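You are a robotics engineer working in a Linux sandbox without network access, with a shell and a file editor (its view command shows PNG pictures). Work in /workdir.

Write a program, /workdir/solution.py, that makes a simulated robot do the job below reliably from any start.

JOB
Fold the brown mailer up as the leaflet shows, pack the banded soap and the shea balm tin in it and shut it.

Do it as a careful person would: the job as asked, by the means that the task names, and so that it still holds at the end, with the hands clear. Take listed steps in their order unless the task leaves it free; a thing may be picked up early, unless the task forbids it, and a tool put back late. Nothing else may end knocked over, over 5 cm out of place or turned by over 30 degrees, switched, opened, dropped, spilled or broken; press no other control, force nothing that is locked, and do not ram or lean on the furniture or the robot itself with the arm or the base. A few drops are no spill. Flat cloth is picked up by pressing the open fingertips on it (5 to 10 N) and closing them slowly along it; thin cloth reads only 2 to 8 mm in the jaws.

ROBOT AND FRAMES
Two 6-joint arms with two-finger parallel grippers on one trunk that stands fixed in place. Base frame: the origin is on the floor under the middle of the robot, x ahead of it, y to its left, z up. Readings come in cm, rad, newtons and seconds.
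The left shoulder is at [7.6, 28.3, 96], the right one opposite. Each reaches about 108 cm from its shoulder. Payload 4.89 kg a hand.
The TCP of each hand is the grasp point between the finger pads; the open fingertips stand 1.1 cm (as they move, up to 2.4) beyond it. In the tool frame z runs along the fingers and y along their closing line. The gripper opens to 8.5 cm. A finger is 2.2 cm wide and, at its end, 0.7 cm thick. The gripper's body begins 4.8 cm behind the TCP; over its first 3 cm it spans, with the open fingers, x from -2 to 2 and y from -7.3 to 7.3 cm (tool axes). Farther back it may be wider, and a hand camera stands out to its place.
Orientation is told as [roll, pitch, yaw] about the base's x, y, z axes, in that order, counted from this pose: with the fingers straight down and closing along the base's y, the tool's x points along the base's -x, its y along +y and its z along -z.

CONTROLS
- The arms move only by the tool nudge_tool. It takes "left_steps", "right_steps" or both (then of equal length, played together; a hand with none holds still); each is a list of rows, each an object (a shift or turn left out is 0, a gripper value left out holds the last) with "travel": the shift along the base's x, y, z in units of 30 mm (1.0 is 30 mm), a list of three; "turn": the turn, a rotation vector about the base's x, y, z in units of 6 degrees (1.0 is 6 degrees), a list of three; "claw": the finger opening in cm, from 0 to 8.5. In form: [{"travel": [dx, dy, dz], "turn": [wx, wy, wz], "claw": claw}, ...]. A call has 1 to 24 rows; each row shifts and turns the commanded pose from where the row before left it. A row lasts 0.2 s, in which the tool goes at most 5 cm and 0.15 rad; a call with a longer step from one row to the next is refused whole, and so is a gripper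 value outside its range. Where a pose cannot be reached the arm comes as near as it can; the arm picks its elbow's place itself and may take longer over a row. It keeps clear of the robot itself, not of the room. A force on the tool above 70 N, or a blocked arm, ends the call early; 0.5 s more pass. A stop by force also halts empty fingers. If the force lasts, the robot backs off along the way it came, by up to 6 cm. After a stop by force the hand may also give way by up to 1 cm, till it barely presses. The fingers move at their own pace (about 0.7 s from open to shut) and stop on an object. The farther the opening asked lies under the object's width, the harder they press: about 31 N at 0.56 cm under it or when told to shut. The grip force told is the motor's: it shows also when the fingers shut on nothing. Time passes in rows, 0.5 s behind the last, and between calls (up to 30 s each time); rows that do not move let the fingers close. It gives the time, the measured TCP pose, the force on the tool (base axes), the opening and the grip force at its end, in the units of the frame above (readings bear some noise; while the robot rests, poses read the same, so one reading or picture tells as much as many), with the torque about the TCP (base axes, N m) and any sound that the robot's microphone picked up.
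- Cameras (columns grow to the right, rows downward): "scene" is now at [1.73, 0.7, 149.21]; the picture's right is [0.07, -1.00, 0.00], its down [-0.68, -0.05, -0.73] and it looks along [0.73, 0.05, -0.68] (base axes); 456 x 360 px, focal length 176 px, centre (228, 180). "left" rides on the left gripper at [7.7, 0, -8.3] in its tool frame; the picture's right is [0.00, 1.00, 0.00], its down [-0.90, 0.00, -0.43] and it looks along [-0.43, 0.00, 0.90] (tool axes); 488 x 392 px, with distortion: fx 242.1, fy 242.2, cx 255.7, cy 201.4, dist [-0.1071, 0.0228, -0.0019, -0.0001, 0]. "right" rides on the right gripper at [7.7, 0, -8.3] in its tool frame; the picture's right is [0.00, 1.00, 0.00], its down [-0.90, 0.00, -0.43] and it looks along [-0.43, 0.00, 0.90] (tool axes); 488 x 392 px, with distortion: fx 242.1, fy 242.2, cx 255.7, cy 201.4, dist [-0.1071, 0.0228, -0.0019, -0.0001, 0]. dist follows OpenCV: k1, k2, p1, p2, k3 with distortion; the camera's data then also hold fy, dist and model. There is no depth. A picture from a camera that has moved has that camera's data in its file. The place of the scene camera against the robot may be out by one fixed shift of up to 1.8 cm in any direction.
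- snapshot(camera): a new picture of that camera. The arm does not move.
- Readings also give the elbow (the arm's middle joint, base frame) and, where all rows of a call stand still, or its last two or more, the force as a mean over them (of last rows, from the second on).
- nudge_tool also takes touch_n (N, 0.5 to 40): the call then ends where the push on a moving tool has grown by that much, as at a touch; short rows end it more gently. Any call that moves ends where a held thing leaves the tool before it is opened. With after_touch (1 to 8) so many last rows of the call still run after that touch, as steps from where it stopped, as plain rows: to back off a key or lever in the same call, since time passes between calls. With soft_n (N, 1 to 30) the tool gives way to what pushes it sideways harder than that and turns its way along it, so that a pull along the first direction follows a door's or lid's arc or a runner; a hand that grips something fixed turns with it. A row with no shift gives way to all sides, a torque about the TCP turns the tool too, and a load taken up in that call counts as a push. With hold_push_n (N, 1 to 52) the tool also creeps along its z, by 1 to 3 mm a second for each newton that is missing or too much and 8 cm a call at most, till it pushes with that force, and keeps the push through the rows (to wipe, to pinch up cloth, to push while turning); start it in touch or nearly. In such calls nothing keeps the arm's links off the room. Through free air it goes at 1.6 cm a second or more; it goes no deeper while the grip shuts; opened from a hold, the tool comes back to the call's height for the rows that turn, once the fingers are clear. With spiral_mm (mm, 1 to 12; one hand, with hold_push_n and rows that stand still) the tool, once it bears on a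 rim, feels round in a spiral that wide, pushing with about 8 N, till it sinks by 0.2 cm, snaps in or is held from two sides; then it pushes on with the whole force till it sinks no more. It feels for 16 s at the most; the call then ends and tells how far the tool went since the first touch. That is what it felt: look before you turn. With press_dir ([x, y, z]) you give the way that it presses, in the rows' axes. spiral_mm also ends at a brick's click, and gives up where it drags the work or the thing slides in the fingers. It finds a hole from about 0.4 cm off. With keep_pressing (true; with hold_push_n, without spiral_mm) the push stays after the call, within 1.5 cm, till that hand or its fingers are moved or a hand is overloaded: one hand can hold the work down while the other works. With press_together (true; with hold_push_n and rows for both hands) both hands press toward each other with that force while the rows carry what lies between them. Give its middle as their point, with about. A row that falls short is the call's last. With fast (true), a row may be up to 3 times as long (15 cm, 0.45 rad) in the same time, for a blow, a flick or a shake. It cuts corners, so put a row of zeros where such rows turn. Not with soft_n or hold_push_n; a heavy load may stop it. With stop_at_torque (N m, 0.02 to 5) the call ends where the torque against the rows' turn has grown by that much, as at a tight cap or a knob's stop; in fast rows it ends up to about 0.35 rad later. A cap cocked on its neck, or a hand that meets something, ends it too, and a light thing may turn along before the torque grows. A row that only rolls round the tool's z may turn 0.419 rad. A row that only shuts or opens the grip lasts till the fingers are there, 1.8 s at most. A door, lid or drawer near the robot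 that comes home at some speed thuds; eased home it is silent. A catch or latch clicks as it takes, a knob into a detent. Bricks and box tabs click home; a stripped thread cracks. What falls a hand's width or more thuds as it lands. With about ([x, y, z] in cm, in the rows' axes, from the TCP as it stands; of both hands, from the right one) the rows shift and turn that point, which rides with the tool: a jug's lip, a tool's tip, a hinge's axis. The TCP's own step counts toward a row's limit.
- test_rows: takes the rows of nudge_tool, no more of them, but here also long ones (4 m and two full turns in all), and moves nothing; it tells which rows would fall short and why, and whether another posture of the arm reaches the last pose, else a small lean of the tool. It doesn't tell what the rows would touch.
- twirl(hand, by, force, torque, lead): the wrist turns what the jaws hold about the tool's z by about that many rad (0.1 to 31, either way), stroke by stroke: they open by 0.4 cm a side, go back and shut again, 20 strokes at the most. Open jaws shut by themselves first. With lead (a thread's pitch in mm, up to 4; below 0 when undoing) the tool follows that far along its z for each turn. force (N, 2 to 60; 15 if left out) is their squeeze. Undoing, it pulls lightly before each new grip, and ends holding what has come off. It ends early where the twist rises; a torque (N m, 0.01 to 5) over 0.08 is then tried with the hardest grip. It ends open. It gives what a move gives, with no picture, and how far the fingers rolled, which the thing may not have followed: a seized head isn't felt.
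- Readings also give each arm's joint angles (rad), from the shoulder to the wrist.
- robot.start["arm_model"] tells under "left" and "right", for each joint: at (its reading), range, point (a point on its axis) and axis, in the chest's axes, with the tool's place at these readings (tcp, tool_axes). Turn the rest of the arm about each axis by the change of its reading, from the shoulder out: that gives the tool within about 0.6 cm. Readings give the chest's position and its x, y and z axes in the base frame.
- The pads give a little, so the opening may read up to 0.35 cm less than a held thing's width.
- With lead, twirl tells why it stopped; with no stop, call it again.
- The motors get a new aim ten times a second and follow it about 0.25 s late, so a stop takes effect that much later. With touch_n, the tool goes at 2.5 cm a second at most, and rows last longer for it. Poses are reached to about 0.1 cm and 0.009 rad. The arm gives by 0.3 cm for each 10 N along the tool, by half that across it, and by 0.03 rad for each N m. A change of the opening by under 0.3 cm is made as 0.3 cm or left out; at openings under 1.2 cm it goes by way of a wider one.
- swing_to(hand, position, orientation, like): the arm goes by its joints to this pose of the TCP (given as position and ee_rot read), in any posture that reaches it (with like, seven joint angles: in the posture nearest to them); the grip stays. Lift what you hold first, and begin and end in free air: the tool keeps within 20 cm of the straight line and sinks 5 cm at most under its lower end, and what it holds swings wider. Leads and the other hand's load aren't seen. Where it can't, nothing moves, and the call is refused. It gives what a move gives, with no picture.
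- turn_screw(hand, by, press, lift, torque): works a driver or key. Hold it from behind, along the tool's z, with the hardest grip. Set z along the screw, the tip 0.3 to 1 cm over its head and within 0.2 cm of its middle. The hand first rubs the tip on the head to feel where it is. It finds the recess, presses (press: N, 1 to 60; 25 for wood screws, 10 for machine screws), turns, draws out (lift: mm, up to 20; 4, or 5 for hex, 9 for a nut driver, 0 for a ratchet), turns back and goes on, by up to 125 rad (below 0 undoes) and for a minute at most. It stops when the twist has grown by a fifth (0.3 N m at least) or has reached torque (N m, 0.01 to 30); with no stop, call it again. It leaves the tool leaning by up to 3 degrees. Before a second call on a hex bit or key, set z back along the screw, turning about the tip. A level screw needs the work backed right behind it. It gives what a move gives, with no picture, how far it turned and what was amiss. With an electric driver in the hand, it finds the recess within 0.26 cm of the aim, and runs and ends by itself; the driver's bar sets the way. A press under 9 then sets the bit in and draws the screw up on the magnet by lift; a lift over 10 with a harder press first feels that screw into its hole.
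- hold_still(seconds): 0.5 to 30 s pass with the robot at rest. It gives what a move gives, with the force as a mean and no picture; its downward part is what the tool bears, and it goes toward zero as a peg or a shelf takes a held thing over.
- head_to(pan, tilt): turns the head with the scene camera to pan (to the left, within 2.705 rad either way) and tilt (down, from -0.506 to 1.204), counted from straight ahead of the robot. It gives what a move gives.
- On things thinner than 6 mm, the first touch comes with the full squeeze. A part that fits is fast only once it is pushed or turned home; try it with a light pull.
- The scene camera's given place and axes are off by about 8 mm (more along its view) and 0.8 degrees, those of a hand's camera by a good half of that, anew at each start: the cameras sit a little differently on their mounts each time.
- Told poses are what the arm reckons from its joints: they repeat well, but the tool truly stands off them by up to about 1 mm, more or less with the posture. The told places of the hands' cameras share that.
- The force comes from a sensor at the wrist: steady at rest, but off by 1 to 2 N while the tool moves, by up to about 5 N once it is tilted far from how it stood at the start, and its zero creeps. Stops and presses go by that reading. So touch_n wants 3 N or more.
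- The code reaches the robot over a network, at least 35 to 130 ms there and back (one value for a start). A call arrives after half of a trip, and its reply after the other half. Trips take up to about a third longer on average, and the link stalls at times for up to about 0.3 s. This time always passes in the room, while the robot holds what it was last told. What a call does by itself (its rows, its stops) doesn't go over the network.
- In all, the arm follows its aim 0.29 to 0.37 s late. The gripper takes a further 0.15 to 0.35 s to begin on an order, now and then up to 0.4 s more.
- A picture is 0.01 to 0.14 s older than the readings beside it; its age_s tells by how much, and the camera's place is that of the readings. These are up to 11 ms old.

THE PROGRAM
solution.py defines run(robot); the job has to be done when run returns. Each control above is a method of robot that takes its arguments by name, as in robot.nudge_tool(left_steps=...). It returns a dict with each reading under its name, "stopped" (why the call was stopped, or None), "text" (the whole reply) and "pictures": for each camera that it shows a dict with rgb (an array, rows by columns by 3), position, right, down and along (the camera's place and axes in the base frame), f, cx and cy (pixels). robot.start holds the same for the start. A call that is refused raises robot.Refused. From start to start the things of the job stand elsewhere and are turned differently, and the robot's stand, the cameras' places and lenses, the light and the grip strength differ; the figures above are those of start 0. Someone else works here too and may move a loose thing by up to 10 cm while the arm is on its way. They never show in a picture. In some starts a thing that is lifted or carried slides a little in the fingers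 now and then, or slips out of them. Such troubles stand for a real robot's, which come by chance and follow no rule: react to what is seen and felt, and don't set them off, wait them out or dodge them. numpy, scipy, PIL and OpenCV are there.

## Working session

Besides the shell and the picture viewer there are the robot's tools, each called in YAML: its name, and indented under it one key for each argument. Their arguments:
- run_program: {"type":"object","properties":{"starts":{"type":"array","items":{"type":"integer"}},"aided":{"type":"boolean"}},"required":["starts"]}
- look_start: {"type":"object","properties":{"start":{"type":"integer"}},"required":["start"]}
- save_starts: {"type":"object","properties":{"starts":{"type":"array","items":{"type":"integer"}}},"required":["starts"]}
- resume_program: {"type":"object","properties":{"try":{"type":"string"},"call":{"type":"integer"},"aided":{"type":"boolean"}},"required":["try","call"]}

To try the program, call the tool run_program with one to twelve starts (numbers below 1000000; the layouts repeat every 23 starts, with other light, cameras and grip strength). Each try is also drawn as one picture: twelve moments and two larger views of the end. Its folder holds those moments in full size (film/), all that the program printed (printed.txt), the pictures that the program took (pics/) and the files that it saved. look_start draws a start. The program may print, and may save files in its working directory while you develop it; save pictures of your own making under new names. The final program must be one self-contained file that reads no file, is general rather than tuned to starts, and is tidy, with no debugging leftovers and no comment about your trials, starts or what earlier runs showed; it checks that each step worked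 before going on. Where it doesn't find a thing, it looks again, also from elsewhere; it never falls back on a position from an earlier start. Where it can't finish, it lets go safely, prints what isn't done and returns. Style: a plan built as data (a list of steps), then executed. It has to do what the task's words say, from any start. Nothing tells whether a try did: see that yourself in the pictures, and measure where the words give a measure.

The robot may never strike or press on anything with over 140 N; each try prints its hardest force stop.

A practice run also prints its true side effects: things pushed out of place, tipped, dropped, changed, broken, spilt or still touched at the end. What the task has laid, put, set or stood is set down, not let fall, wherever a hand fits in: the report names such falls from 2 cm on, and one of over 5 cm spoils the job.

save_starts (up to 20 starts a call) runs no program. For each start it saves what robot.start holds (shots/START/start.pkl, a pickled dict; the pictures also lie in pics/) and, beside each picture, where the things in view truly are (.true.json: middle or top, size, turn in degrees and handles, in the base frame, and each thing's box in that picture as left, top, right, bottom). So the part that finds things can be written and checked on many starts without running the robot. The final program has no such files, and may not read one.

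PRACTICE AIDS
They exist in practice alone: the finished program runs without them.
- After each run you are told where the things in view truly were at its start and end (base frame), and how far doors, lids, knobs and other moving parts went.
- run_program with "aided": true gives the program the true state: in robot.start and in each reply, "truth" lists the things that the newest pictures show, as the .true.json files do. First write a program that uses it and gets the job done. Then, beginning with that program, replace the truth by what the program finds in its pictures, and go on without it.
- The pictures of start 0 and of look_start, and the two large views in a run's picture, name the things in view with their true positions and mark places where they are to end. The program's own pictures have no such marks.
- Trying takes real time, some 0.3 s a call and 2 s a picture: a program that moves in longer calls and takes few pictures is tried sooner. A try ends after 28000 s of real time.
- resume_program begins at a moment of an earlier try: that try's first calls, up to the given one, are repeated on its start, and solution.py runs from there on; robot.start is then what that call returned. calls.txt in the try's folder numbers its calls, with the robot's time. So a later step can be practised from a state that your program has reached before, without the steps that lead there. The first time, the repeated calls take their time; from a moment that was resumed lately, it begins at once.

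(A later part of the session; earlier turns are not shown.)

```bash
cd /workdir && cat src/e_folds.py src/f_plan.py
```

```text
# ---------------------------------------------------------------- steps: holding the mailer

def require_pinched(job, side, layers):
    require(abs(job.width(side) - layers * CARD) < 0.12 + 0.08 * layers, "the fingers missed the card")


def press_on(job, side, point, axes, way_in):
    """Hold the mailer down at a point with the shut fingers."""
    contact = Pose(vec(*point) + (abs(axes[2]) @ (1.1, 0.7, 0)) * Z, axes)
    job.move(side, [contact.moved(*offset) for offset in way_in] + [contact.moved(0, 0, 0.5)])
    job.move(side, [contact.moved(0, 0, -1.3)], stride=0.5)
    require(job.push(side) > 5, "the fingers do not bear on the mailer")


def pinch(job, side, pose, way_in, layers):
    job.work_side(side, [pose.opened(4).moved(*offset) for offset in way_in])
    job.work_side(side, [pose] * 7)
    require_pinched(job, side, layers)
    job.work_side(side, [pose.moved(0, 0, -0.5)])
    job.holder = side


def hold_front_wall(job):
    pose = Pose(vec(4, -WALL_HINGE, 3.4), leaning(0, 45, 0))
    pinch(job, FAR, pose, [(0, -2.2, 7), (0, -1.8, 2.2), (0, -0.5, 0)], layers=1)
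    job.state["front"] = 90


def hold_side_wall(job, side):
    pose = Pose(vec(8.47, -0.8, 3.3), leaning(270, 22, 270))
    pinch(job, side, pose, [(6, -6, 9), (0, -2.5, 5.5), (0, 0, 0)], layers=3)


def let_go(job):
    side, job.holder = job.holder, None
    job.move(side, [job.here(side).moved(0, 0, 0.4)])
    job.set_claw(side, 4)
    pose = job.here(side).moved(0, 0, 3).backed(3.5)
    job.move(side, [pose, pose.moved(12 * side, -7, 2)])


def turn_mailer(job, angle, depth):
    """Slide the held mailer round to an angle from the work place and a depth on the table."""
    goal = job.table @ shift(0, depth - job.work[1, 3], 0) @ job.work @ turn(Z, angle)
    change = np.linalg.inv(job.frame) @ goal
    grip = job.here(job.holder)
    way = [grip.via(shift(*share * change[:3, 3]) @ turn(Z, share * bearing(change[:, 0])))
           for share in sweep(0, 1, 0.17)]
    job.move(job.holder, [pose.moved(0, 0, 0.5) for pose in way] + way[-1:])
    require_pinched(job, job.holder, layers=3)
    job.state.update(x=goal[0, 3], y=goal[1, 3], yaw=bearing(goal[:, 1]) - 90)


# ---------------------------------------------------------------- steps: folding

UPRIGHT = {"front": 90, "back": 90}


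def confirm(job, side, folds, leeway, round_by=55, least_tilt=20):
    """See that folds stand at these angles. The near camera also measures the mailer's place anew."""
    picture = job.look_at_mailer((3 * side, 1, 6), 38, 270 + round_by * side, side=side, least_tilt=least_tilt)
    state = {key: value for key, value in job.state.items() if side == NEAR or key not in MOUNT}
    state = fit_finely([picture], fit_roughly(picture, {**state, **folds}, PLACE), PLACE)
    require(Edges(picture, state, 3).agreement(state) > 0.4
            and all(abs(seen_angle(picture, state, fold) - folds[fold]) <= leeway for fold in folds),
            "the fold does not stand as it should")
    job.state.update(state if side == NEAR else folds)


def by_yaw(job, *values):
    """A value that depends on how the work place is turned against the table's edge."""
    return np.interp(bearing(job.work[:, 0]), WORK_YAWS, values)


def press_on_base(job, way_in):
    """The far hand lies low, so that the lid can swing over it."""
    homeward = by_yaw(job, -60, -70)
    press_on(job, FAR, (2.5, -4, CARD), leaning(homeward, 65, homeward), way_in)


def behind(panel, point, axes, angles, gap=0):
    """Shut fingers that lie against the outer face of a panel, at a point of the flat blank."""
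    fold = folding(panel, angles)
    x, y, z = -fold[:3, 2] @ axes
    bulk = max(1.1 * abs(x) + 0.7 * abs(y), 0.8 * abs(x) + 1.3 * abs(y) + 0.6 * z)
    return Pose(apply(fold, vec(*point, -bulk - gap)), axes)


def raise_back_wall(job):
    """Tip the blank over the table's edge, pinch the wing that rises, and swing the wall up by it."""
    def fork(angle):
        twist = np.interp(angle, (0, 60), (0, 42))
        pose = Pose(vec(-11, 16.3, CARD / 2), pointing(heading(-twist), heading(camera_side - twist)))
        wing = np.interp(angle, (50, 150), (40, -15))
        return pose.backed(-1.5).via(folding(("wing", NEAR), {"back": angle, ("wing", NEAR): wing}))

    for camera_side in (270, 90):
        if job.arms.can_roll(job.near, [fork(angle).via(job.frame) for angle in sweep(0, 135, 10)]):
            break
    point, axes = vec(by_yaw(job, 7.3, 2.5), -10, CARD), leaning(-60, 50, -60)
    toe = Pose(point - 1.1 * axes[:, 0], axes)
    lever, wing_lever = job.on_table(apply(job.frame, vec(point, (-11, 16.3, 0))))[:, 1]
    jaws = fork(0).moved(0, 0, 3.2).opened(7.5)
    job.move_both({FAR: [toe.moved(3, 0, 9), toe.moved(0, 0, 2), toe.moved(0, 0, 0.6)],
                   NEAR: [jaws.moved(-6, 0, 9), jaws.moved(-6, 0, 2), jaws.moved(-5, 0, 0)]})
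    job.move(FAR, [toe.moved(0, 0, 4.5 * lever / wing_lever - 0.3)], stride=0.25)
    job.move(NEAR, [jaws], stride=1.5)
    job.move(NEAR, [jaws.opened(0)] * 7)
    job.move_both({FAR: [toe.moved(0, 0, 0.2), toe.moved(0, 0, 1.5)], NEAR: [fork(0)] * 2}, stride=0.5)
    require_pinched(job, NEAR, layers=1)
    press_on_base(job, [(0, 0, 1.2)])
    job.move(NEAR, [fork(angle) for angle in sweep(0, 135, 6.2)])
    job.move(NEAR, [fork(angle) for angle in sweep(135, 75, 6)])
    require_pinched(job, NEAR, layers=1)
    job.set_claw(NEAR, 4)
    job.move(NEAR, [job.here(NEAR).backed(7)])
    job.state["back"] = 62


def crease_back_wall(job):
    """Bend the back wall far over and keep it there, so that it springs back to upright."""
    def finger(angle):
        axes = leaning(140, np.interp(angle, (80, 150), (45, 15)), 140)
        return behind("back", (-4, 9.9), axes, {"back": angle})

    if job.push(FAR) < 10:
        press_on_base(job, [(2, -4, 3), (0, 0, 2)])
    job.move(NEAR, [finger(60).moved(*offset) for offset in ((-13, 2, 6), (-11, 4, 1), (0, 3, 0))])
    job.move(NEAR, [finger(angle) for angle in (*sweep(60, 140, 10), *sweep(145, 180, 5))])
    job.arms.wait(12)
    job.move(NEAR, [finger(angle) for angle in sweep(177, 80, 12.2)] + [finger(80).moved(-12, 3, 5)])
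    lifted_off = job.here(FAR).moved(0, 0, 3)
    job.move_both({FAR: [lifted_off, lifted_off.moved(7, -8, 3)],
                   NEAR: [Pose(vec(-19, 7, 12), leaning(165, 35, 165)), Pose(vec(-22, -2, 16), leaning(200, 30, 200))]})
    job.state.update({"lid": -8, ("wing", NEAR): 8, ("back ear", NEAR): -44, ("back ear", FAR): -44})
    confirm(job, NEAR, {"back": 96}, leeway=9)


def raise_front_wall(job):
    """Scoop the front wall up from under the table's edge, and bend it well past upright."""
    def finger(angle):
        axes = leaning(homeward, np.interp(angle, (30, 140), (60, 35)), homeward)
        return behind("front", (u, -9.45), axes, {"front": angle})

    u, homeward = by_yaw(job, 5, 2.5), by_yaw(job, -70, -57)
    press_on(job, NEAR, (u - 5.5, 2.4, CARD), leaning(210, 32, 250), [(-10, -4, 12), (0, 0, 9)])
    job.move(FAR, [finger(0).moved(*offset) for offset in ((2, -3.6, 4), (2, -3.5, -1.2), (0, 0, -1.2))])
    job.move(FAR, [finger(angle) for angle in (*sweep(0, 150, 10), *[150] * 6)])
    job.move(FAR, [finger(angle) for angle in sweep(145, 55, 15)] + [finger(55).moved(5, -4, 7)])
    lifted_off = job.here(NEAR).moved(0, 0, 9)
    job.move(NEAR, [lifted_off, lifted_off.moved(-8, -5, 4)])
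    confirm(job, NEAR, {"front": 72, "back": 93}, leeway=18)


def fold_ears(job, side):
    """Sweep each ear in far past square and keep it there, so that it stays square."""
    for ear, end, lean, start in (("front ear", -1, (-15, 0), -10), ("back ear", 1, (5, -25), -48)):
        def finger(angle, gap=0):
            axes = leaning(np.interp(angle, (0, 90), lean), 45, 270)
            return behind((ear, FAR), (12.1, 6.6 * end), axes, {**UPRIGHT, (ear, FAR): angle}, gap)

        way_in = [finger(start, 2).moved(*offset) for offset in ((6, -1, 5), (4.5, 0.5, 2), (0, 0, 0))]
        job.work_side(side, way_in + [finger(angle) for angle in sweep(start, 160, 14)])
        job.arms.wait(5)
        job.work_side(side, [finger(angle) for angle in (140, 115, 90, 60)] + [finger(60).moved(5, 0, 3)])
    confirm(job, side, {("front ear", side): 90, ("back ear", side): 90, "back": 88}, leeway=30, round_by=85)


def roll_side(job, side):
    """Stand the outer wall up and roll the inner wall over the ears."""
    def jaws(u, z, tilt, claw=4.6):
        """Open fingers, placed by the tip of the outer one."""
        tip = vec(u, 0, z) + claw / 2 * vec(-cos(tilt), 0, sin(tilt))
        return Pose(tip, leaning(0, tilt, 270), claw)

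    def lifting(angle):
        return jaws(SIDE_HINGE + 9 * cos(angle), 9 * sin(angle), 50)

    seated = job.here(-side)
    tipped = seated.moved(0, 0, 0.5).via(turn(Y, -7 * side, vec(-SIDE_HINGE * side, 0, 0)))
    job.move_both({side: [jaws(24, z, 50).via(mirror(side)) for z in (9, 0.9)], -side: [seated, tipped]})
    job.work_side(side, [jaws(17.8, 0.9, 50)], stride=1.5)
    job.move(-side, [seated], stride=0.4)
    job.work_side(side, [lifting(angle) for angle in sweep(10, 98, 8)])
    job.work_side(side, [lifting(angle) for angle in sweep(90, 45, 15)] + [jaws(21, 9.5, 50), jaws(23, 3, 50)])
    job.work_side(side, [jaws(16, 3, 50), jaws(12, 4.8, 50)], stride=1)
    job.work_side(side, [jaws(9, 4.8, 50)], stride=0.6)
    job.work_side(side, [jaws(9, 4.8, tilt) for tilt in sweep(43, 0, 7.2)])
    job.work_side(side, [jaws(9, 3.8, 0, 3.5)] * 2 + [jaws(9, z, 0, 3.1) for z in (2.8, 2.2, 1.6, 1.1)])
    job.work_side(side, [jaws(9, 1.2, 0, 2.4)] * 2)
    job.work_side(side, [jaws(9, 1.3, 0, 1.7)] * 2)
    job.work_side(side, [jaws(8.62, 1.3, 0, 0.3)])
    require_pinched(job, side, layers=3)
    job.set_claw(side, 3)
    job.work_side(side, [jaws(9.9, 7.3, 0, 3)])


def lock_side(job, side):
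    """Press on the rolled wall, harder if need be, until its tab clicks into the base."""
    def finger(z):
        return Pose(vec(8.2, 0, z), leaning(0, 0, 270))

    locked = sum(("inner", other) in job.state for other in SIDES)
    job.work_side(side, [finger(7.3)] * 5)
    for depth in (5.4, 5.0, 4.7):
        job.work_side(side, [finger(z) for z in (*sweep(6.6, depth, 0.3), depth, depth, 7.3)])
        if job.arms.clicks > locked:
            break
    job.work_side(side, [finger(9), finger(11).moved(6, -5, 0)])
    require(job.arms.clicks > locked, "the tab did not click home")
    job.state.update({(part, side): 90 for part in ("outer", "top", "inner")}, back=89.5)


def fold_wing(job, side):
    """Stroke a wing in with one finger, then squeeze it onto the lid between both."""
    axes = pointing(heading(220), heading(-50))

    def jaws(out, up, claw=4):
        """Open fingers, placed by where the front one meets the wing, counted from its hinge."""
        tip = vec(WING_HINGE + 0.7 + out, 15.45, CARD / 2 + up - claw / 2)
        return Pose(tip, axes, claw).via(folding("lid", job.state))

    job.work_side(side, [jaws(11, 8), jaws(10, 2), jaws(8, -2.5), jaws(3.5, -2.5)])
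    job.work_side(side, [jaws(3.5 * cos(angle), 3.5 * sin(angle) - 0.7) for angle in sweep(0, 90, 15)]
                  + [jaws(out, 2.8) for out in sweep(-0.7, -2.8, 0.71)])
    job.work_side(side, [jaws(-2.8, claw - CARD / 2, claw) for claw in (3, 2.3, 1.8, 1.3, 1.3)])
    job.arms.wait(4)
    job.work_side(side, [jaws(out, 2.8) for out in (*[-2.8] * 4, -1.5, 0, 3, 6, 9)] + [jaws(11, 10)])
    confirm(job, side, {("wing", side): 93}, leeway=25, round_by=35)


def fold_tuck(job):
    """Pinch the tuck flap and bend it forward while the lid gives way backward."""
    def grip(lid, tuck):
        pose = Pose(vec(-4, TUCK_HINGE + 2, CARD / 2), pointing(-Y, -X))
        return pose.via(folding("tuck", {**UPRIGHT, "lid": lid, "tuck": tuck}))

    lid = job.state["lid"]
    jaws = grip(lid, 0).opened(6)
    job.move(NEAR, [jaws.backed(6).moved(-14, -4, 0), jaws.backed(6), jaws])
    job.move(NEAR, [grip(lid, 0)] * 6)
    require_pinched(job, NEAR, layers=1)
    job.move(NEAR, [grip(lid + share * (-52 - lid), share * 108) for share in sweep(0, 1, 0.07)])
    job.arms.wait(4)
    job.move(NEAR, [grip(-25 - 27 * share, 62 + 46 * share) for share in sweep(1, 0, 0.2)])
    jaws = grip(-25, 62).opened(4)
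    job.move(NEAR, [jaws] * 4 + [jaws.backed(7)])
    confirm(job, NEAR, {"lid": -25, "tuck": 60}, leeway=20)


def shut_lid(job):
    """Push the lid over with one finger, squeeze the tuck flap in with the other, and press."""
    def jaws(lid, claw, tilt):
        """Open fingers, placed by where the rear one bears on the lid."""
        rear = apply(folding("lid", {**UPRIGHT, "lid": lid}), vec(0, TUCK_HINGE - 3.3, 0))
        return Pose(rear - claw / 2 * vec(0, cos(tilt), sin(tilt)), leaning(270, tilt, 180), claw)

    def corner(lid, tuck):
        return jaws(lid, 6.6 * cos(tuck / 2) + 0.25, lid + tuck / 2 - 90)

    start = jaws(job.state["lid"], 8.5, -15)
    job.move(NEAR, [jaws(job.state["lid"], 8.5, 0).moved(-3, -2, 12)])
    press_on(job, FAR, (8.9, -1, 6.1), leaning(0, 35, 270), [(10, -8, 9), (3, -2, 5)])
    job.move(NEAR, [start.moved(0, 3, 8), start.moved(0, 2.5, 0)])
    job.move(NEAR, [jaws(lid, 8.5, -15) for lid in sweep(job.state["lid"], 50, 5)])
    job.move(NEAR, [corner(50, tuck) for tuck in sweep(55, 115, 5)])
    job.move(NEAR, [corner(lid, 115) for lid in sweep(53, 68, 3)])
    job.move(NEAR, [jaws(68, claw, tilt) for claw, tilt in ((4.3, 31), (4.8, 26), (5.4, 21), (6, 15), (6, 15))])
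    job.move(NEAR, [jaws(lid, 6, 10) for lid in sweep(72, 93, 2)])
    job.arms.wait(10)
    job.move(NEAR, [jaws(lid, 6, 10) for lid in sweep(90, 75, 3)] + [jaws(75, 6, 10).moved(-4, 0, 9)])
    lifted_off = job.here(FAR).moved(0, 0, 5)
    job.move(FAR, [lifted_off, lifted_off.moved(10, -8, 6)])
    confirm(job, NEAR, {"lid": 90, "tuck": 90}, leeway=4, round_by=75, least_tilt=40)


# ---------------------------------------------------------------- the plan

class Step(NamedTuple):
    name: str
    action: Callable
    arguments: tuple = ()
    tries: int = 1
    regain: Callable = None


PLAN = [
    Step("find the mailer", spot_blank),
    Step("measure the mailer and the table", survey, tries=3),
    Step("clear the tin away", clear_away, (TIN,), tries=4),
    Step("clear the soap away", clear_away, (SOAP,), tries=4),
    Step("slide the mailer to the table's edge", slide_blank, tries=2),
    Step("raise the back wall", raise_back_wall, tries=3, regain=slide_blank),
    Step("crease the back wall", crease_back_wall, tries=2),
    Step("raise the front wall", raise_front_wall, tries=2),
    Step("hold the front wall", hold_front_wall, tries=3, regain=refind_mailer),
    Step("fold the near ears in", fold_ears, (NEAR,), tries=2),
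    Step("roll the near side", roll_side, (NEAR,)),
    Step("lock the near side", lock_side, (NEAR,)),
    Step("let the front wall go", let_go),
    Step("hold the near side", hold_side_wall, (NEAR,), tries=3, regain=refind_mailer),
    Step("turn the far side to its hand", turn_mailer, (-20, 8)),
    Step("fold the far ears in", fold_ears, (FAR,), tries=2),
    Step("roll the far side", roll_side, (FAR,)),
    Step("lock the far side", lock_side, (FAR,)),
    Step("fold the far wing", fold_wing, (FAR,), tries=2),
    Step("slide the mailer back onto the table", turn_mailer, (0, 10.4)),
    Step("let the near side go", let_go),
    Step("hold the far side", hold_side_wall, (FAR,), tries=3, regain=refind_mailer),
    Step("fold the near wing", fold_wing, (NEAR,), tries=2),
    Step("fold the tuck flap", fold_tuck),
    Step("let the far side go", let_go),
    Step("make room for packing", rest_hand, (FAR,)),
    Step("pack the soap", pack, (SOAP,), tries=4),
    Step("pack the tin", pack, (TIN,), tries=4),
    Step("shut the lid", shut_lid),
]


def withdraw(job, side):
    """Open a hand that is at the work and draw it back along its fingers."""
    if job.state and job.here(side).tip[2] < 22:
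        job.set_claw(side, min(job.width(side) + 2, 8.5))
        pose = job.here(side).backed(6)
        job.move(side, [pose, pose.moved(0, 0, 5)], stride=1.5)


def attempt(job, step):
    for count in range(step.tries):
        try:
            if count and step.regain:
                step.regain(job)
            step.action(job, *step.arguments)
            return True
        except (Trouble, job.robot.Refused) as trouble:
            print(f"{step.name}: {trouble}")
            for side in sorted(SIDES, key=job.push):
                if side != job.holder:
                    withdraw(job, side)
    return False


def run(robot):
    job = Job(robot)
    for index, step in enumerate(PLAN):
        if not attempt(job, step):
            if job.holder:
                let_go(job)
            print("Not done: " + "; ".join(rest.name for rest in PLAN[index:]))
            return
    print("The mailer is folded, packed and shut.")
```

```bash
cd /workdir && cat src/b_vision.py
```

```text
# ---------------------------------------------------------------- seeing

MOUNT = tuple(("mount", axis) for axis in range(6))
PLACE = ("x", "y", "yaw")
DARK = -1.35


class Look(NamedTuple):
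    """How a thing is told from above: a colour, the shape that bears it and that shape's height."""
    colour: tuple
    leeway: tuple
    polygons: list
    height: float
    cell: float
    yaws: range


BLANK = Look((0.16, 0.235, -0.5), (0.09, 0.12, 0.6), [panel.corners for panel in PANELS.values()],
             CARD, 0.8, range(-180, 180, 4))
BAND = Look((-0.25, 0.25, -0.75), (0.18, 0.18, 0.85),
            [vec((-1.35, -2.5), (1.35, -2.5), (1.35, 2.5), (-1.35, 2.5))], 2.0, 0.2, range(0, 180, 3))
LABEL = Look((0.28, 0.05, -0.45), (0.14, 0.1, 0.85),
             [vec(*[1.9 * heading(angle)[:2] for angle in range(0, 360, 20)])], 1.8, 0.2, range(1))


class Picture:
    """A picture in colours relative to white: log of red to green, green to blue, brightness."""

    def __init__(self, shot):
        self.shot = shot
        self.told = shift(*shot["position"])
        self.told[:3, :3] = np.column_stack([shot["right"], shot["down"], shot["along"]])
        logs = np.log(cv2.GaussianBlur(np.float32(shot["rgb"]), (0, 0), 0.7) + 6)
        red, green, blue = cv2.split(logs)
        colours = np.dstack([red - green, green - blue, green])
        self.colours = colours - np.median(colours[green >= np.percentile(green, 70)], axis=0)
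        self.card = (2 * likeness(self.colours, BLANK) - 1) * (self.colours[..., 2] > -0.9)

    def camera(self, state):
        """The camera's place, corrected for how it sits on its mount."""
        error = vec(*[state.get(key, 0) for key in MOUNT])
        return self.told @ shift(*error[:3]) @ turn(unit(error[3:]), np.linalg.norm(error[3:]))

    def pixels(self, points, state):
        seen = apply(np.linalg.inv(self.camera(state)), points)
        x, y = np.moveaxis(np.clip(seen[..., :2] / np.maximum(seen[..., 2:], 0.1), -2, 2), -1, 0)
        k1, k2, p1, p2, k3 = self.shot.get("dist", np.zeros(5))
        r2 = x * x + y * y
        gain = 1 + r2 * (k1 + r2 * (k2 + r2 * k3)) + 2 * (p1 * y + p2 * x)
        column = self.shot["f"] * (x * gain + p2 * r2) + self.shot["cx"]
        row = self.shot.get("fy", self.shot["f"]) * (y * gain + p1 * r2) + self.shot["cy"]
        return np.stack([column, row], axis=-1)

    def at_pixels(self, pixels):
        """The colours at a table of pixels; all beyond the picture is dark."""
        return cv2.remap(self.colours, np.float32(pixels), None, cv2.INTER_LINEAR,
                         borderValue=(0, 0, 2 * DARK))

    def at(self, points, state):
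        return self.at_pixels(self.pixels(points, state))


def likeness(colours, look):
    return np.float32(np.exp(-(((colours - look.colour) / look.leeway) ** 4).sum(axis=-1)))


def level_mesh(xs, ys):
    return lifted(np.dstack(np.meshgrid(xs, ys)), 0)


def level_grid(centre, radius, cell):
    steps = cell * np.arange(-round(radius / cell), round(radius / cell) + 1)
    return centre + level_mesh(steps, steps)


def filled(shape, polygons, fineness=4):
    """How much of each pixel the polygons cover."""
    mask = np.zeros((shape[0] * fineness, shape[1] * fineness), np.uint8)
    for polygon in polygons:
        cv2.fillPoly(mask, [np.int32(np.round((polygon + 0.5) * fineness - 0.5))], 255)
    return np.float32(cv2.resize(mask, (shape[1], shape[0]), interpolation=cv2.INTER_AREA)) / 255


class Find(NamedTuple):
    score: float
    place: np.ndarray
    yaw: float


def search(picture, look, centre, radius, state):
    """The best match for a thing that lies within radius of centre; 1 is a perfect score."""
    half = int(max(span(polygon).max() for polygon in look.polygons) / look.cell) + 7
    grid = level_grid(centre, radius + half * look.cell, look.cell)
    evidence = likeness(picture.at(grid + look.height * Z, state), look)
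    finds = []
    for yaw in look.yaws:
        polygons = [polygon @ turn(Z, -yaw)[:2, :2] / look.cell + half for polygon in look.polygons]
        inside = filled((2 * half + 1,) * 2, polygons)
        around = cv2.dilate(inside, cv2.getStructuringElement(cv2.MORPH_ELLIPSE, (11, 11))) - inside
        stencil = inside / inside.sum() - around / around.sum()
        _, score, _, (column, row) = cv2.minMaxLoc(cv2.matchTemplate(evidence, stencil, cv2.TM_CCORR))
        finds.append(Find(score, grid[row + half, column + half], yaw))
    return max(finds, key=lambda find: find.score)


def silhouette(picture, state):
    frame = placing(state)
    polygons = [apply(frame @ folding(name, state), lifted(panel.corners, CARD / 2))
                for name, panel in PANELS.items()]
    return filled(picture.colours.shape, [picture.pixels(points, state) for points in polygons], 1)


def overlap(picture, state):
    """Of the pixels that the mailer would cover, how many more look like card than do not."""
    return (silhouette(picture, state) * picture.card).sum()


def fit_roughly(picture, state, free):
    """Change the free entries of a state until the mailer covers what looks like card."""
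    best = overlap(picture, state)
    for stride, key, sign in product((2, 2, 1, 1, 0.5, 0.5, 0.25), free, (-1, 1)):
        step = sign * stride * (1 if key in tuple("xyz") else 4)
        for _ in range(6):
            trial = {**state, key: state[key] + step}
            score = overlap(picture, trial)
            if score <= best + 5:
                break
            state, best = trial, score
    return state


def seen_angle(picture, state, fold):
    """The angle of a fold that suits the picture best; of equals, the nearest to the state's."""
    def score(angle):
        return overlap(picture, {**state, fold: angle}) - abs(angle - state[fold])

    return max(range(-48, 111, 3), key=score)


class Edges:
    """Where a picture shows the outline of the mailer, sought near where a state has it."""

    def __init__(self, picture, state, reach):
        self.picture = picture
        self.points, tangents = {}, {}
        for name, (points, normals) in RIMS.items():
            eye = (np.linalg.inv(placing(state) @ folding(name, state)) @ picture.camera(state))[:3, 3]
            far_face = np.sign(((eye - points) * normals).sum(axis=1)) * np.sign(eye[2])
            self.points[name] = points - np.outer(far_face, CARD / 2 * Z)
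            tangents[name] = self.points[name] + 0.1 * np.cross(normals, Z)
        self.owners = [name for name, points in self.points.items() for _ in points]
        expected = self.project(self.points, state)
        self.normals = unit(self.project(tangents, state) - expected)[:, ::-1] * [1, -1]
        offsets = sweep(-reach - 2, reach + 2, 0.5)
        lines = np.float32(expected[:, None] + offsets[:, None] * self.normals[:, None])
        covered = cv2.remap(silhouette(picture, state), lines, None, cv2.INTER_LINEAR)
        sense = covered[:, offsets < -2.5].mean(axis=1) - covered[:, offsets > 2.5].mean(axis=1)
        self.normals *= np.sign(sense)[:, None]
        colours = picture.at_pixels(expected[:, None] + offsets[:, None] * self.normals[:, None])
        inner, outer = colours[:, :4].mean(axis=1), colours[:, -4:].mean(axis=1)
        self.visible = (abs(sense) > 0.9) & (np.minimum(inner, outer)[:, 2] > DARK)
        self.found = (self.visible & (span(inner - BLANK.colour) < 0.11) & (span(outer) < 0.11)
                      & (colours[..., 2].min(axis=1) > DARK - 0.3))
        tint = np.exp(colours[..., 2] / 2) * colours[..., :2].sum(axis=-1)
        tint -= tint[:, -4:].mean(axis=1, keepdims=True)
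        share = np.clip(2 * tint / np.maximum(tint[:, :4].mean(axis=1, keepdims=True), 0.01) - 0.5, 0, 1)
        self.seen = expected + (offsets[0] - 0.25 + 0.5 * share.sum(axis=1))[:, None] * self.normals

    def project(self, points, state):
        frame = placing(state)
        placed = [apply(frame @ folding(name, state), points[name]) for name in points]
        return self.picture.pixels(np.vstack(placed), state)

    def misses(self, state):
        """By how many pixels the seen outline lies outside that of a state."""
        return ((self.seen - self.project(self.points, state)) * self.normals).sum(axis=1)

    def agreement(self, state, names=PANELS):
        """The share of these panels' visible outline that lies where a state has it."""
        asked = self.visible & [owner in names for owner in self.owners]
        return (asked & self.found & (abs(self.misses(state)) < 2.5)).sum() / max(asked.sum(), 8)


def fit_finely(pictures, state, free):
    """Change the free entries of a state until the mailer's outline fits all the pictures."""
    before = vec(*[state.get(key, 0) for key in free])
    leeway = vec(*[0.15 if key in MOUNT else 3 for key in free])
    values = before
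    for reach in (8, 4, 3):
        outlines = [Edges(picture, state, reach) for picture in pictures]

        def errors(guess):
            trial = {**state, **dict(zip(free, guess))}
            misses = [edges.misses(trial)[edges.found] for edges in outlines]
            return np.concatenate([*misses, (guess - before) / leeway])

        values = least_squares(errors, values, loss="soft_l1", f_scale=0.7, max_nfev=15).x
        state = {**state, **dict(zip(free, values))}
    return state


def brightening(picture, grid, state):
    """For each row of a grid, how far along it darker grey before it meets lighter grey after it."""
    colours = picture.at(grid, state)
    grey = (span(colours) < 0.1) & (colours[..., 2] > DARK)
    rise = np.clip(colours[4:, :, 2] - colours[:-4, :, 2], -0.12, 0.12) / 0.12
    return np.pad((rise * (grey[4:] & grey[:-4])).mean(axis=1), 2)


def find_table_edge(pictures, state, shoulders):
    """The table's frame: x runs along its front edge, y inward, z up from its top."""
    centre = placing(state)[:3, 3]
    depths = sweep(-32, 6, 0.2)
    grid = level_mesh(sweep(-40, 40, 0.5), depths)

    def best_line(yaw):
        frame = shift(*centre) @ turn(Z, yaw)
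        contrast = np.mean([brightening(each, apply(frame, grid), state) for each in pictures], axis=0)
        contrast = np.convolve(contrast, np.ones(3) / 3, "same")
        contrast *= depths > apply(np.linalg.inv(frame), shoulders)[:, 1].max()
        return contrast.max(), yaw, frame @ shift(0, depths[contrast.argmax()], 0)

    yaw = state["yaw"]
    for leeway, step in ((65, 1), (1, 0.2)):
        lines = map(best_line, sweep(yaw - leeway, yaw + leeway, step))
        score, yaw, table = max(lines, key=lambda line: line[0])
    require(score > 0.12, "the table's edge is not to be seen")
    return table


def bare_room(picture, grid, state):
    """For each point of a level grid, the distance to the nearest that is not plain white."""
    colours = cv2.blur(picture.at(grid, state), (2, 2))
    ripple = cv2.morphologyEx(colours[..., 2], cv2.MORPH_GRADIENT, np.ones((3, 3)))
    bare = (span(colours) < 0.1) & (colours[..., 2] > -0.6) & (ripple < 0.12)
    bare = cv2.medianBlur(np.uint8(bare), 3)
    return cv2.distanceTransform(bare, cv2.DIST_L2, 5) * span(grid[0, 1] - grid[0, 0])
```

```bash
cd /workdir && cat dev/hook.py dev/build.py dev/dry.py dev/dryall.sh dev/sum.py dev/seg.sh dev/ed.py dev/sh.py
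```

```text
# ---- dev hook
import sys, pickle, time, json, base64
LOG = open('log.txt', 'w')
def log(*a): print(*a, file=LOG); LOG.flush()
SHORT = {'front wall':'F','back wall':'B','lid':'L','tuck flap':'T','left outer wall':'lo','left wall top':'lt','left inner wall':'li','right outer wall':'ro','right wall top':'rt','right inner wall':'ri','left front ear':'lfe','right front ear':'rfe','left back ear':'lbe','right back ear':'rbe','left lid wing':'lw','right lid wing':'rw'}
class Spy:
    def __init__(s, r, n): s.r = r; s.start = r.start; s.Refused = r.Refused; s.n = n; s.shown = {}; s.job = None; s.was = {}; s.shots = []
    def __getattr__(s, name):
        def call(**k):
            f = sys._getframe(1); who = []
            while f:
                if f.f_code.co_name not in ('<lambda>', 'move', 'move_both', 'work_side', 'snap', 'wait', 'set_claw', 'look_at_mailer', 'look_at_table'): who.append(f'{f.f_code.co_name}:{f.f_lineno}')
                f = f.f_back
            if getattr(s.r, 'dry', 0) is True: s.r.tag = who[0] + '<' + who[1]; s.r.job = s.job
            o = getattr(s.r, name)(**k); s.n += 1; j = s.job; t = f"#{s.n} {who[0][:6]}{who[0][who[0].index(':'):]}"
            if not j or not j.state: return o
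            inv = np.linalg.inv(j.frame); T = {x['name']: x for x in o.get('truth', [])}
            if name == 'snapshot': t += ' snap'; s.shots.append(dict(n=s.n, who=who[:3], state=dict(j.state), truth=T, shot=o['pictures'][k['camera']], near=k['camera'] == j.near))
            else:
                for side, h in j.hands.items():
                    moving = any(np.abs(r['travel'] + r['turn']).max() > 1e-6 or 'claw' in r for r in k.get(h + '_steps', [])); F = inv[:3, :3] @ o[h + '_force']; w = o[h + '_gripper_width']
                    if moving:
                        R = Rotation.from_euler('xyz', o[h + '_ee_rot']).as_matrix() @ HAND_DOWN
                        t += ' %s(%.1f %.1f %.1f)' % ('NF'[side > 0], *apply(inv, o[h + '_position'] + finger_overhang(w) * R[:, 2])) + (f' w{w:.2f}' if w > 0.02 else '')
                    if np.linalg.norm(F) > 3.5: t += ' %s[%.0f %.0f %.0f]' % ('nf'[side > 0], *F)
            if 'brown mailer' in T:
                m = T['brown mailer']; d = vec(*apply(inv, vec(*m['centre']))[:2], (m['yaw'] - j.state['yaw'] + 180) % 360 - 180, m['tilt'])
                if (abs(d - s.was.get('m', 0)) > (0.15, 0.15, 1.1, 1.1)).any(): t += ' OFF(%.1f %.1f y%.0f t%d)' % tuple(d); s.was['m'] = d
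            for n in ('banded soap', 'shea balm tin'):
                if n in T and np.linalg.norm(vec(*T[n]['centre']) - s.was.get(n, 0)) > 0.35:
                    s.was[n] = T[n]['centre']; t += ' %s(%.1f %.1f %.1f y%d t%d)' % (n.split()[-1], *apply(inv, vec(*T[n]['centre'])), (T[n]['yaw'] - j.state['yaw']) % 180, T[n]['tilt'])
            for n, v in SHORT.items():
                if 'brown mailer ' + n in T:
                    a = T['brown mailer ' + n]['now']
                    if abs(a - s.shown.get(v, 0)) > 1.4: t += f' {v}={a:.0f}'; s.shown[v] = a
            extra = [l for l in o['text'].split('\n') if l and name != 'snapshot' and not l.startswith(('clock', 'left_', 'right_', 'chest', 'head', 'left joints', 'right joints', 'stops so far'))]
            log(t, *['touch' if 'as much as was' in e else 'LEFT-TOOL' if 'left the tool' in e else e[:150] for e in extra])
            return o
        return call
def run(robot):
    t0 = time.time(); first, n, saved = pickle.loads(base64.b64decode(RESUME)) if RESUME else (0, 0, None)
    spy = Spy(robot, n)
    if saved:
        spy.start = {**saved.pop('start'), **robot.start}; aim = saved.pop('aim')
        first = [s.name for s in PLAN].index(first)
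    job = spy.job = Job(spy)
    if saved:
        job.__dict__.update(saved); job.items = {k: Find(*v) for k, v in job.items.items()}; job.arms.aim = {h: Pose(*p) for h, p in aim.items()}
        if job.overview: job.overview = Picture(job.overview)
    marks = {}; globals()['print'] = lambda *a, **k: (__import__('builtins').print(*a, **k), k or log('PRINT', *a))
    try:
        for index, step in list(enumerate(PLAN))[first:]:
            d = {k: v for k, v in job.__dict__.items() if k not in ('robot', 'arms')}
            d.update(items={k: tuple(v) for k, v in job.items.items()}, overview=job.overview.shot if job.overview and index < 5 else None, aim={h: tuple(p) for h, p in job.arms.aim.items()},
                     start={k: v for k, v in {**spy.start, **job.arms.reply}.items() if k not in ('pictures', 'truth')})
            marks[index] = pickle.dumps((step.name, spy.n, d)); log(f'== {index} {step.name} (call {spy.n})')
            if index == STOP: break
            if not attempt(job, step): log('FAILED'); break
            if step.action is survey: log('z %.2f' % job.state['z'], 'work', job.work[:2, 3].round(1), round(bearing(job.work[:, 0])), 'span', job.free_span, 'near', job.near)
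        else: log('DONE')
    finally:
        if getattr(robot, 'dry', 0) is not True: pickle.dump(marks, open('marks.pkl', 'wb')); pickle.dump(spy.shots, open('shots.pkl', 'wb'))
        log('end', ' '.join(f'{k}={v:.0f}' for k, v in spy.shown.items()), 'real %.0f s' % (time.time() - t0))
"""build.py [final] | [stop=N] [from=RUN:STEP] [extra=file]"""
import sys, glob, pickle, base64
a = dict(x.split('=') if '=' in x else (x, 1) for x in sys.argv[1:])
s = ''.join(open(f).read() for f in sorted(glob.glob('/workdir/src/*.py')))
if 'final' not in a:
    r = ''
    if 'from' in a:
        d, i = a['from'].split(':'); m = pickle.load(open(f'/workdir/runs/{d}/marks.pkl', 'rb'))[int(i)]; r = base64.b64encode(m).decode(); print('resume', d, pickle.loads(m)[:2])
    s += open('/workdir/dev/hook.py').read() + f"STOP = {a.get('stop', -1)}\nRESUME = {r!r}\n" + (open(a['extra']).read() if 'extra' in a else '')
open('/workdir/solution.py', 'w').write(s)
"""dry run of solution.py with faked vision: checks reach, roll, arm gap, table/tray/leaflet clearance"""
import sys, os, importlib.util
os.environ['CANON'] = '0'
sys.path.insert(0, '/workdir/dev')
from mock import *
TRAY = {15: ([49.5, 60.1, 75.4], -45), 21: ([62.5, 27.5, 75.4], -90)}
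def dry(i):
    spec = importlib.util.spec_from_file_location('sol', '/workdir/solution.py'); m = importlib.util.module_from_spec(spec); spec.loader.exec_module(m)
    r = Mock(i); T = {t['name']: t for t in r.start.pop('truth')}; r.o.pop('truth')
    c, y = TRAY.get(i) or (T['gift tray']['centre'], T['gift tray']['yaw'])
    tb = m.shift(*c[:2], 74) @ m.turn(m.Z, y) @ m.shift(0, -19.4, 0); inv = np.linalg.inv(tb); r.tn = tb[:3, 1]; r.tc = r.tn @ tb[:3, 3]
    def boxd(P, lo, hi):
        d = np.maximum(np.array(lo) - P, P - np.array(hi)); return np.linalg.norm(np.maximum(d, 0), axis=-1) + np.minimum(d.max(-1), 0)
    def things(P):
        Q = m.apply(inv, P); L = m.apply(m.turn(m.X, 35, m.vec(0, 42, 0)), Q)
        return np.minimum(boxd(Q, (-9.7, 5, -9), (9.7, 33.8, 2.8)), boxd(L, (27, 42, -2), (66, 44, 33)))
    table = r.above; r.above = lambda P: np.minimum(table(P), things(P))
    true = {id(m.BLANK): T['brown mailer'], id(m.BAND): T['banded soap'], id(m.LABEL): T['shea balm tin']}
    m.search = lambda p, look, *a: m.Find(0.9, m.vec(*true[id(look)]['centre'][:2], 74), true[id(look)]['yaw'] * (look is not m.LABEL))
    m.fit_roughly = m.fit_finely = lambda p, s, *a: dict(s)
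    class Pic:
        def __init__(s, shot): s.shot = None
        def at(s, P, st): return np.where((things(P) < 0)[..., None], [0.3, 0.3, -1], 0)
    class Ed:
        def __init__(s, *a): pass
        def agreement(s, *a): return 1
    m.Picture = Pic; m.Edges = Ed; m.seen_angle = lambda p, st, f: st[f]
    m.brightening = lambda p, g, st: (lambda u: -np.sign(u - 40) * (r.job.state['handedness']) * ((abs(u - 76) < .6) | (abs(u - 10.5) < .6)))(m.apply(inv, g)[:, 0, 0])
    m.find_table_edge = lambda p, st, sh: tb @ m.shift(m.apply(inv, m.placing(st)[:3, 3])[0], 0, 0)
    b = T['brown mailer']; first = [m.apply(m.shift(*b['centre']) @ m.turn(m.Z, b['yaw']), m.OUTLINE[::4]), m.vec(T['banded soap']['centre'], T['shea balm tin']['centre'])]
    m.bare_room = lambda p, g, st: np.min([things(g), m.distance_to(g, first[0]), m.distance_to(g, first[1]) - 3.5, 76 - m.apply(inv, g)[..., 0]], 0) - 0.7
    def require(c, msg):
        if not c and any(w in msg for w in ('free spot', 'no view', 'slide into')): raise m.Trouble(msg)
    m.require = require
    feel = m.feel_table; m.feel_table = lambda j, s: (feel(j, s), 74)[1]
    carry = m.carry; mv = m.Arms.move; m.Arms.move = lambda s, *a, **k: mv(s, *a, **k) or 'touch_n' in k
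    def cs(j, item, way):
        goal, a = way[-1], way[0]; t = true[id(item.look)]; Q = goal.axes @ a.axes.T; t['centre'] = goal.tcp + Q @ (t['centre'] - a.tcp); t['yaw'] += m.bearing(Q[:, 0])
        if V: print('   ', item.name, 'tilt %.0f' % np.degrees(np.arccos(min(1, -a.axes[2, 2]))), 'w', goal.claw, 'to', m.apply(inv, t['centre'])[:2].round(0))
        return carry(j, item, way)
    m.carry = cs
    def more(C, note):
        j = r.job
        if not j.state or j.table is None: return
        M = np.vstack([m.apply(j.frame @ m.folding(n, j.state), m.RIMS[n][0][::4]) for n in ('lid', 'tuck', 'back', ('wing', 1), ('wing', -1))])
        I = m.vec(T['banded soap']['centre'], T['shea balm tin']['centre'])
        for h in C:
            for nm in ('fore', 'w1', 'w2', 'w3', 'camhead'):
                a, b, rad = C[h]['caps'][nm]; P = np.linspace(a, b, 6)
                if not any(w in r.tag for w in ('back_wall', 'tuck', 'shut')): note(h + ' mailer', np.linalg.norm(P[:, None] - M, axis=2).min() - rad, 1.0, nm)
            if not any(w in r.tag for w in ('pick', 'carry', 'shut')):
                P = r.p[h] + hand_points(r.w[h]) @ r.R[h].T; note(h + ' item', np.maximum(m.span(P[:, None] - I) - (4.1, 2.3), P[:, 2:] - 76).min(), 1.0)
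    r.more = more
    nxt = m.next_push
    def np_(j):
        p = nxt(j)
        if p: F = j.frame @ m.turn(m.Z, np.degrees(p.angle), m.vec(p.pivot.real, p.pivot.imag, 0)); b['centre'] = F[:3, 3]; b['yaw'] = m.bearing(F[:, 1]) - 90
        if V: print('    push', p and p.length, m.apply(inv, m.vec(*b['centre']))[:2].round(1), round(b['yaw'] - y))
        return p
    m.next_push = np_
    m.run(r); print('dry', i, r.job.near, r.n, 'calls %.0f s' % r.o['clock'], 'shoulders', *m.apply(np.linalg.inv(r.job.table @ r.job.work), m.vec(*r.job.arms.shoulders.values()))[:, :2].round())
V = os.environ.get('V'); os.chdir('/tmp')
for i in sys.argv[1:]: dry(int(i))
#!/bin/bash
cd /workdir; python3 dev/build.py; L=${@:-$(seq 0 22)}
for i in $L; do echo $i; done | OMP_NUM_THREADS=1 xargs -P 2 -I{} sh -c 'python3 dev/dry.py {} > /tmp/dry{}.txt 2>&1'
for i in $L; do tail -12 /tmp/dry$i.txt | grep -v "tilt 0 w" | tr -s ' ' | sed 's/the shea balm //; s/the banded //; s/<attempt:[0-9]*//; s/^start [0-9]* //' | tr '\n' '|'; echo; done
"""condensed view of runs: sum.py RUNPREFIX"""
import sys, glob, re
for d in sorted(glob.glob(f'/workdir/runs/{sys.argv[1]}*')):
    L = open(d + '/log.txt').read().split('\n'); A = {}; o = []; step = -1; off = ''
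    show = {5: 'B', 6: 'B L', 7: 'F', 9: 'B lfe lbe rfe rbe', 14: 'lfe lbe rfe rbe', 16: 'lw rw', 20: 'lw rw L', 21: 'L T', 26: 'L T'}
    for l in L:
        if l.startswith(('==', 'DONE', 'FAILED')):
            if step in show: o.append(f'{step}:' + ','.join(f'{k}{A[k]}' for k in show[step].split() if k in A))
            if l.startswith('=='): step = int(l.split()[1])
            else: o.append(l + f'@{step}')
        elif l.startswith('PRINT'): o.append('"' + l[6:] + '"')
        elif l.startswith('end'): o.append(l[l.index('real'):])
        else: A.update(re.findall(r' (\w+)=(-?\d+)', l))
    print(d.split('/')[-1], *o)
#!/bin/bash
# seg.sh RUN FROM TO
awk -v a=$2 -v b=$3 '/^==/{s=$2} s>=a && s<=b' /workdir/runs/$1/log.txt | grep -v "snap$" | sed -E 's/ [a-z_:]+:?[0-9]?:([0-9]+) / L\1 /' | cut -c1-170
def sub(path, *pairs):
    path='/workdir/'+path; s=open(path).read()
    for a,b in pairs:
        if isinstance(a,tuple):
            assert s.count(a[0])==1,(a,s.count(a[0])); i=s.index(a[0]); j=s.index(a[1],i) if a[1] else len(s); s=s[:i]+b+s[j:]
        else:
            assert s.count(a)==1,(a,s.count(a)); s=s.replace(a,b)
    open(path,'w').write(s)
import sys, glob, pickle
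for f in sorted(glob.glob('/workdir/src/*.py')): exec(open(f).read())
from PIL import Image, ImageDraw
np.set_printoptions(precision=2,suppress=True,linewidth=200)
def shots(run=''):
    return pickle.load(open(sorted(glob.glob(f'/workdir/runs/{run}*'))[-1 if not run or '_' not in run else 0]+'/shots.pkl','rb'))
def overlay(p,state,s=2):
    im=cv2.resize(np.ascontiguousarray(p.shot['rgb']),None,fx=s,fy=s,interpolation=cv2.INTER_CUBIC); e=Edges(p,state,3); q=e.project(e.points,state); ok=e.found&(abs(e.misses(state))<2.5)
    for a,v,f in zip(q,e.visible,ok):
        if v: cv2.circle(im,tuple(int(t) for t in np.round((a+.5)*s-.5)),1,(0,255,0) if f else (255,0,0),-1)
    return im[::-1,::-1]
def sheet(ims,cols=3,scale=1,names=None):
    ims=[Image.fromarray(np.ascontiguousarray(i)).convert('RGB') for i in ims]; w,h=[int(x*scale) for x in ims[0].size]; cols=min(cols,len(ims))
    W=Image.new('RGB',(w*cols,h*((len(ims)+cols-1)//cols)))
    for j,im in enumerate(ims):
        im=im.resize((w,h),Image.LANCZOS)
        if names: ImageDraw.Draw(im).text((4,h-14),str(names[j]),fill=(255,255,0))
        W.paste(im,(w*(j%cols),h*(j//cols)))
    W.save('/workdir/v/a.png')
```

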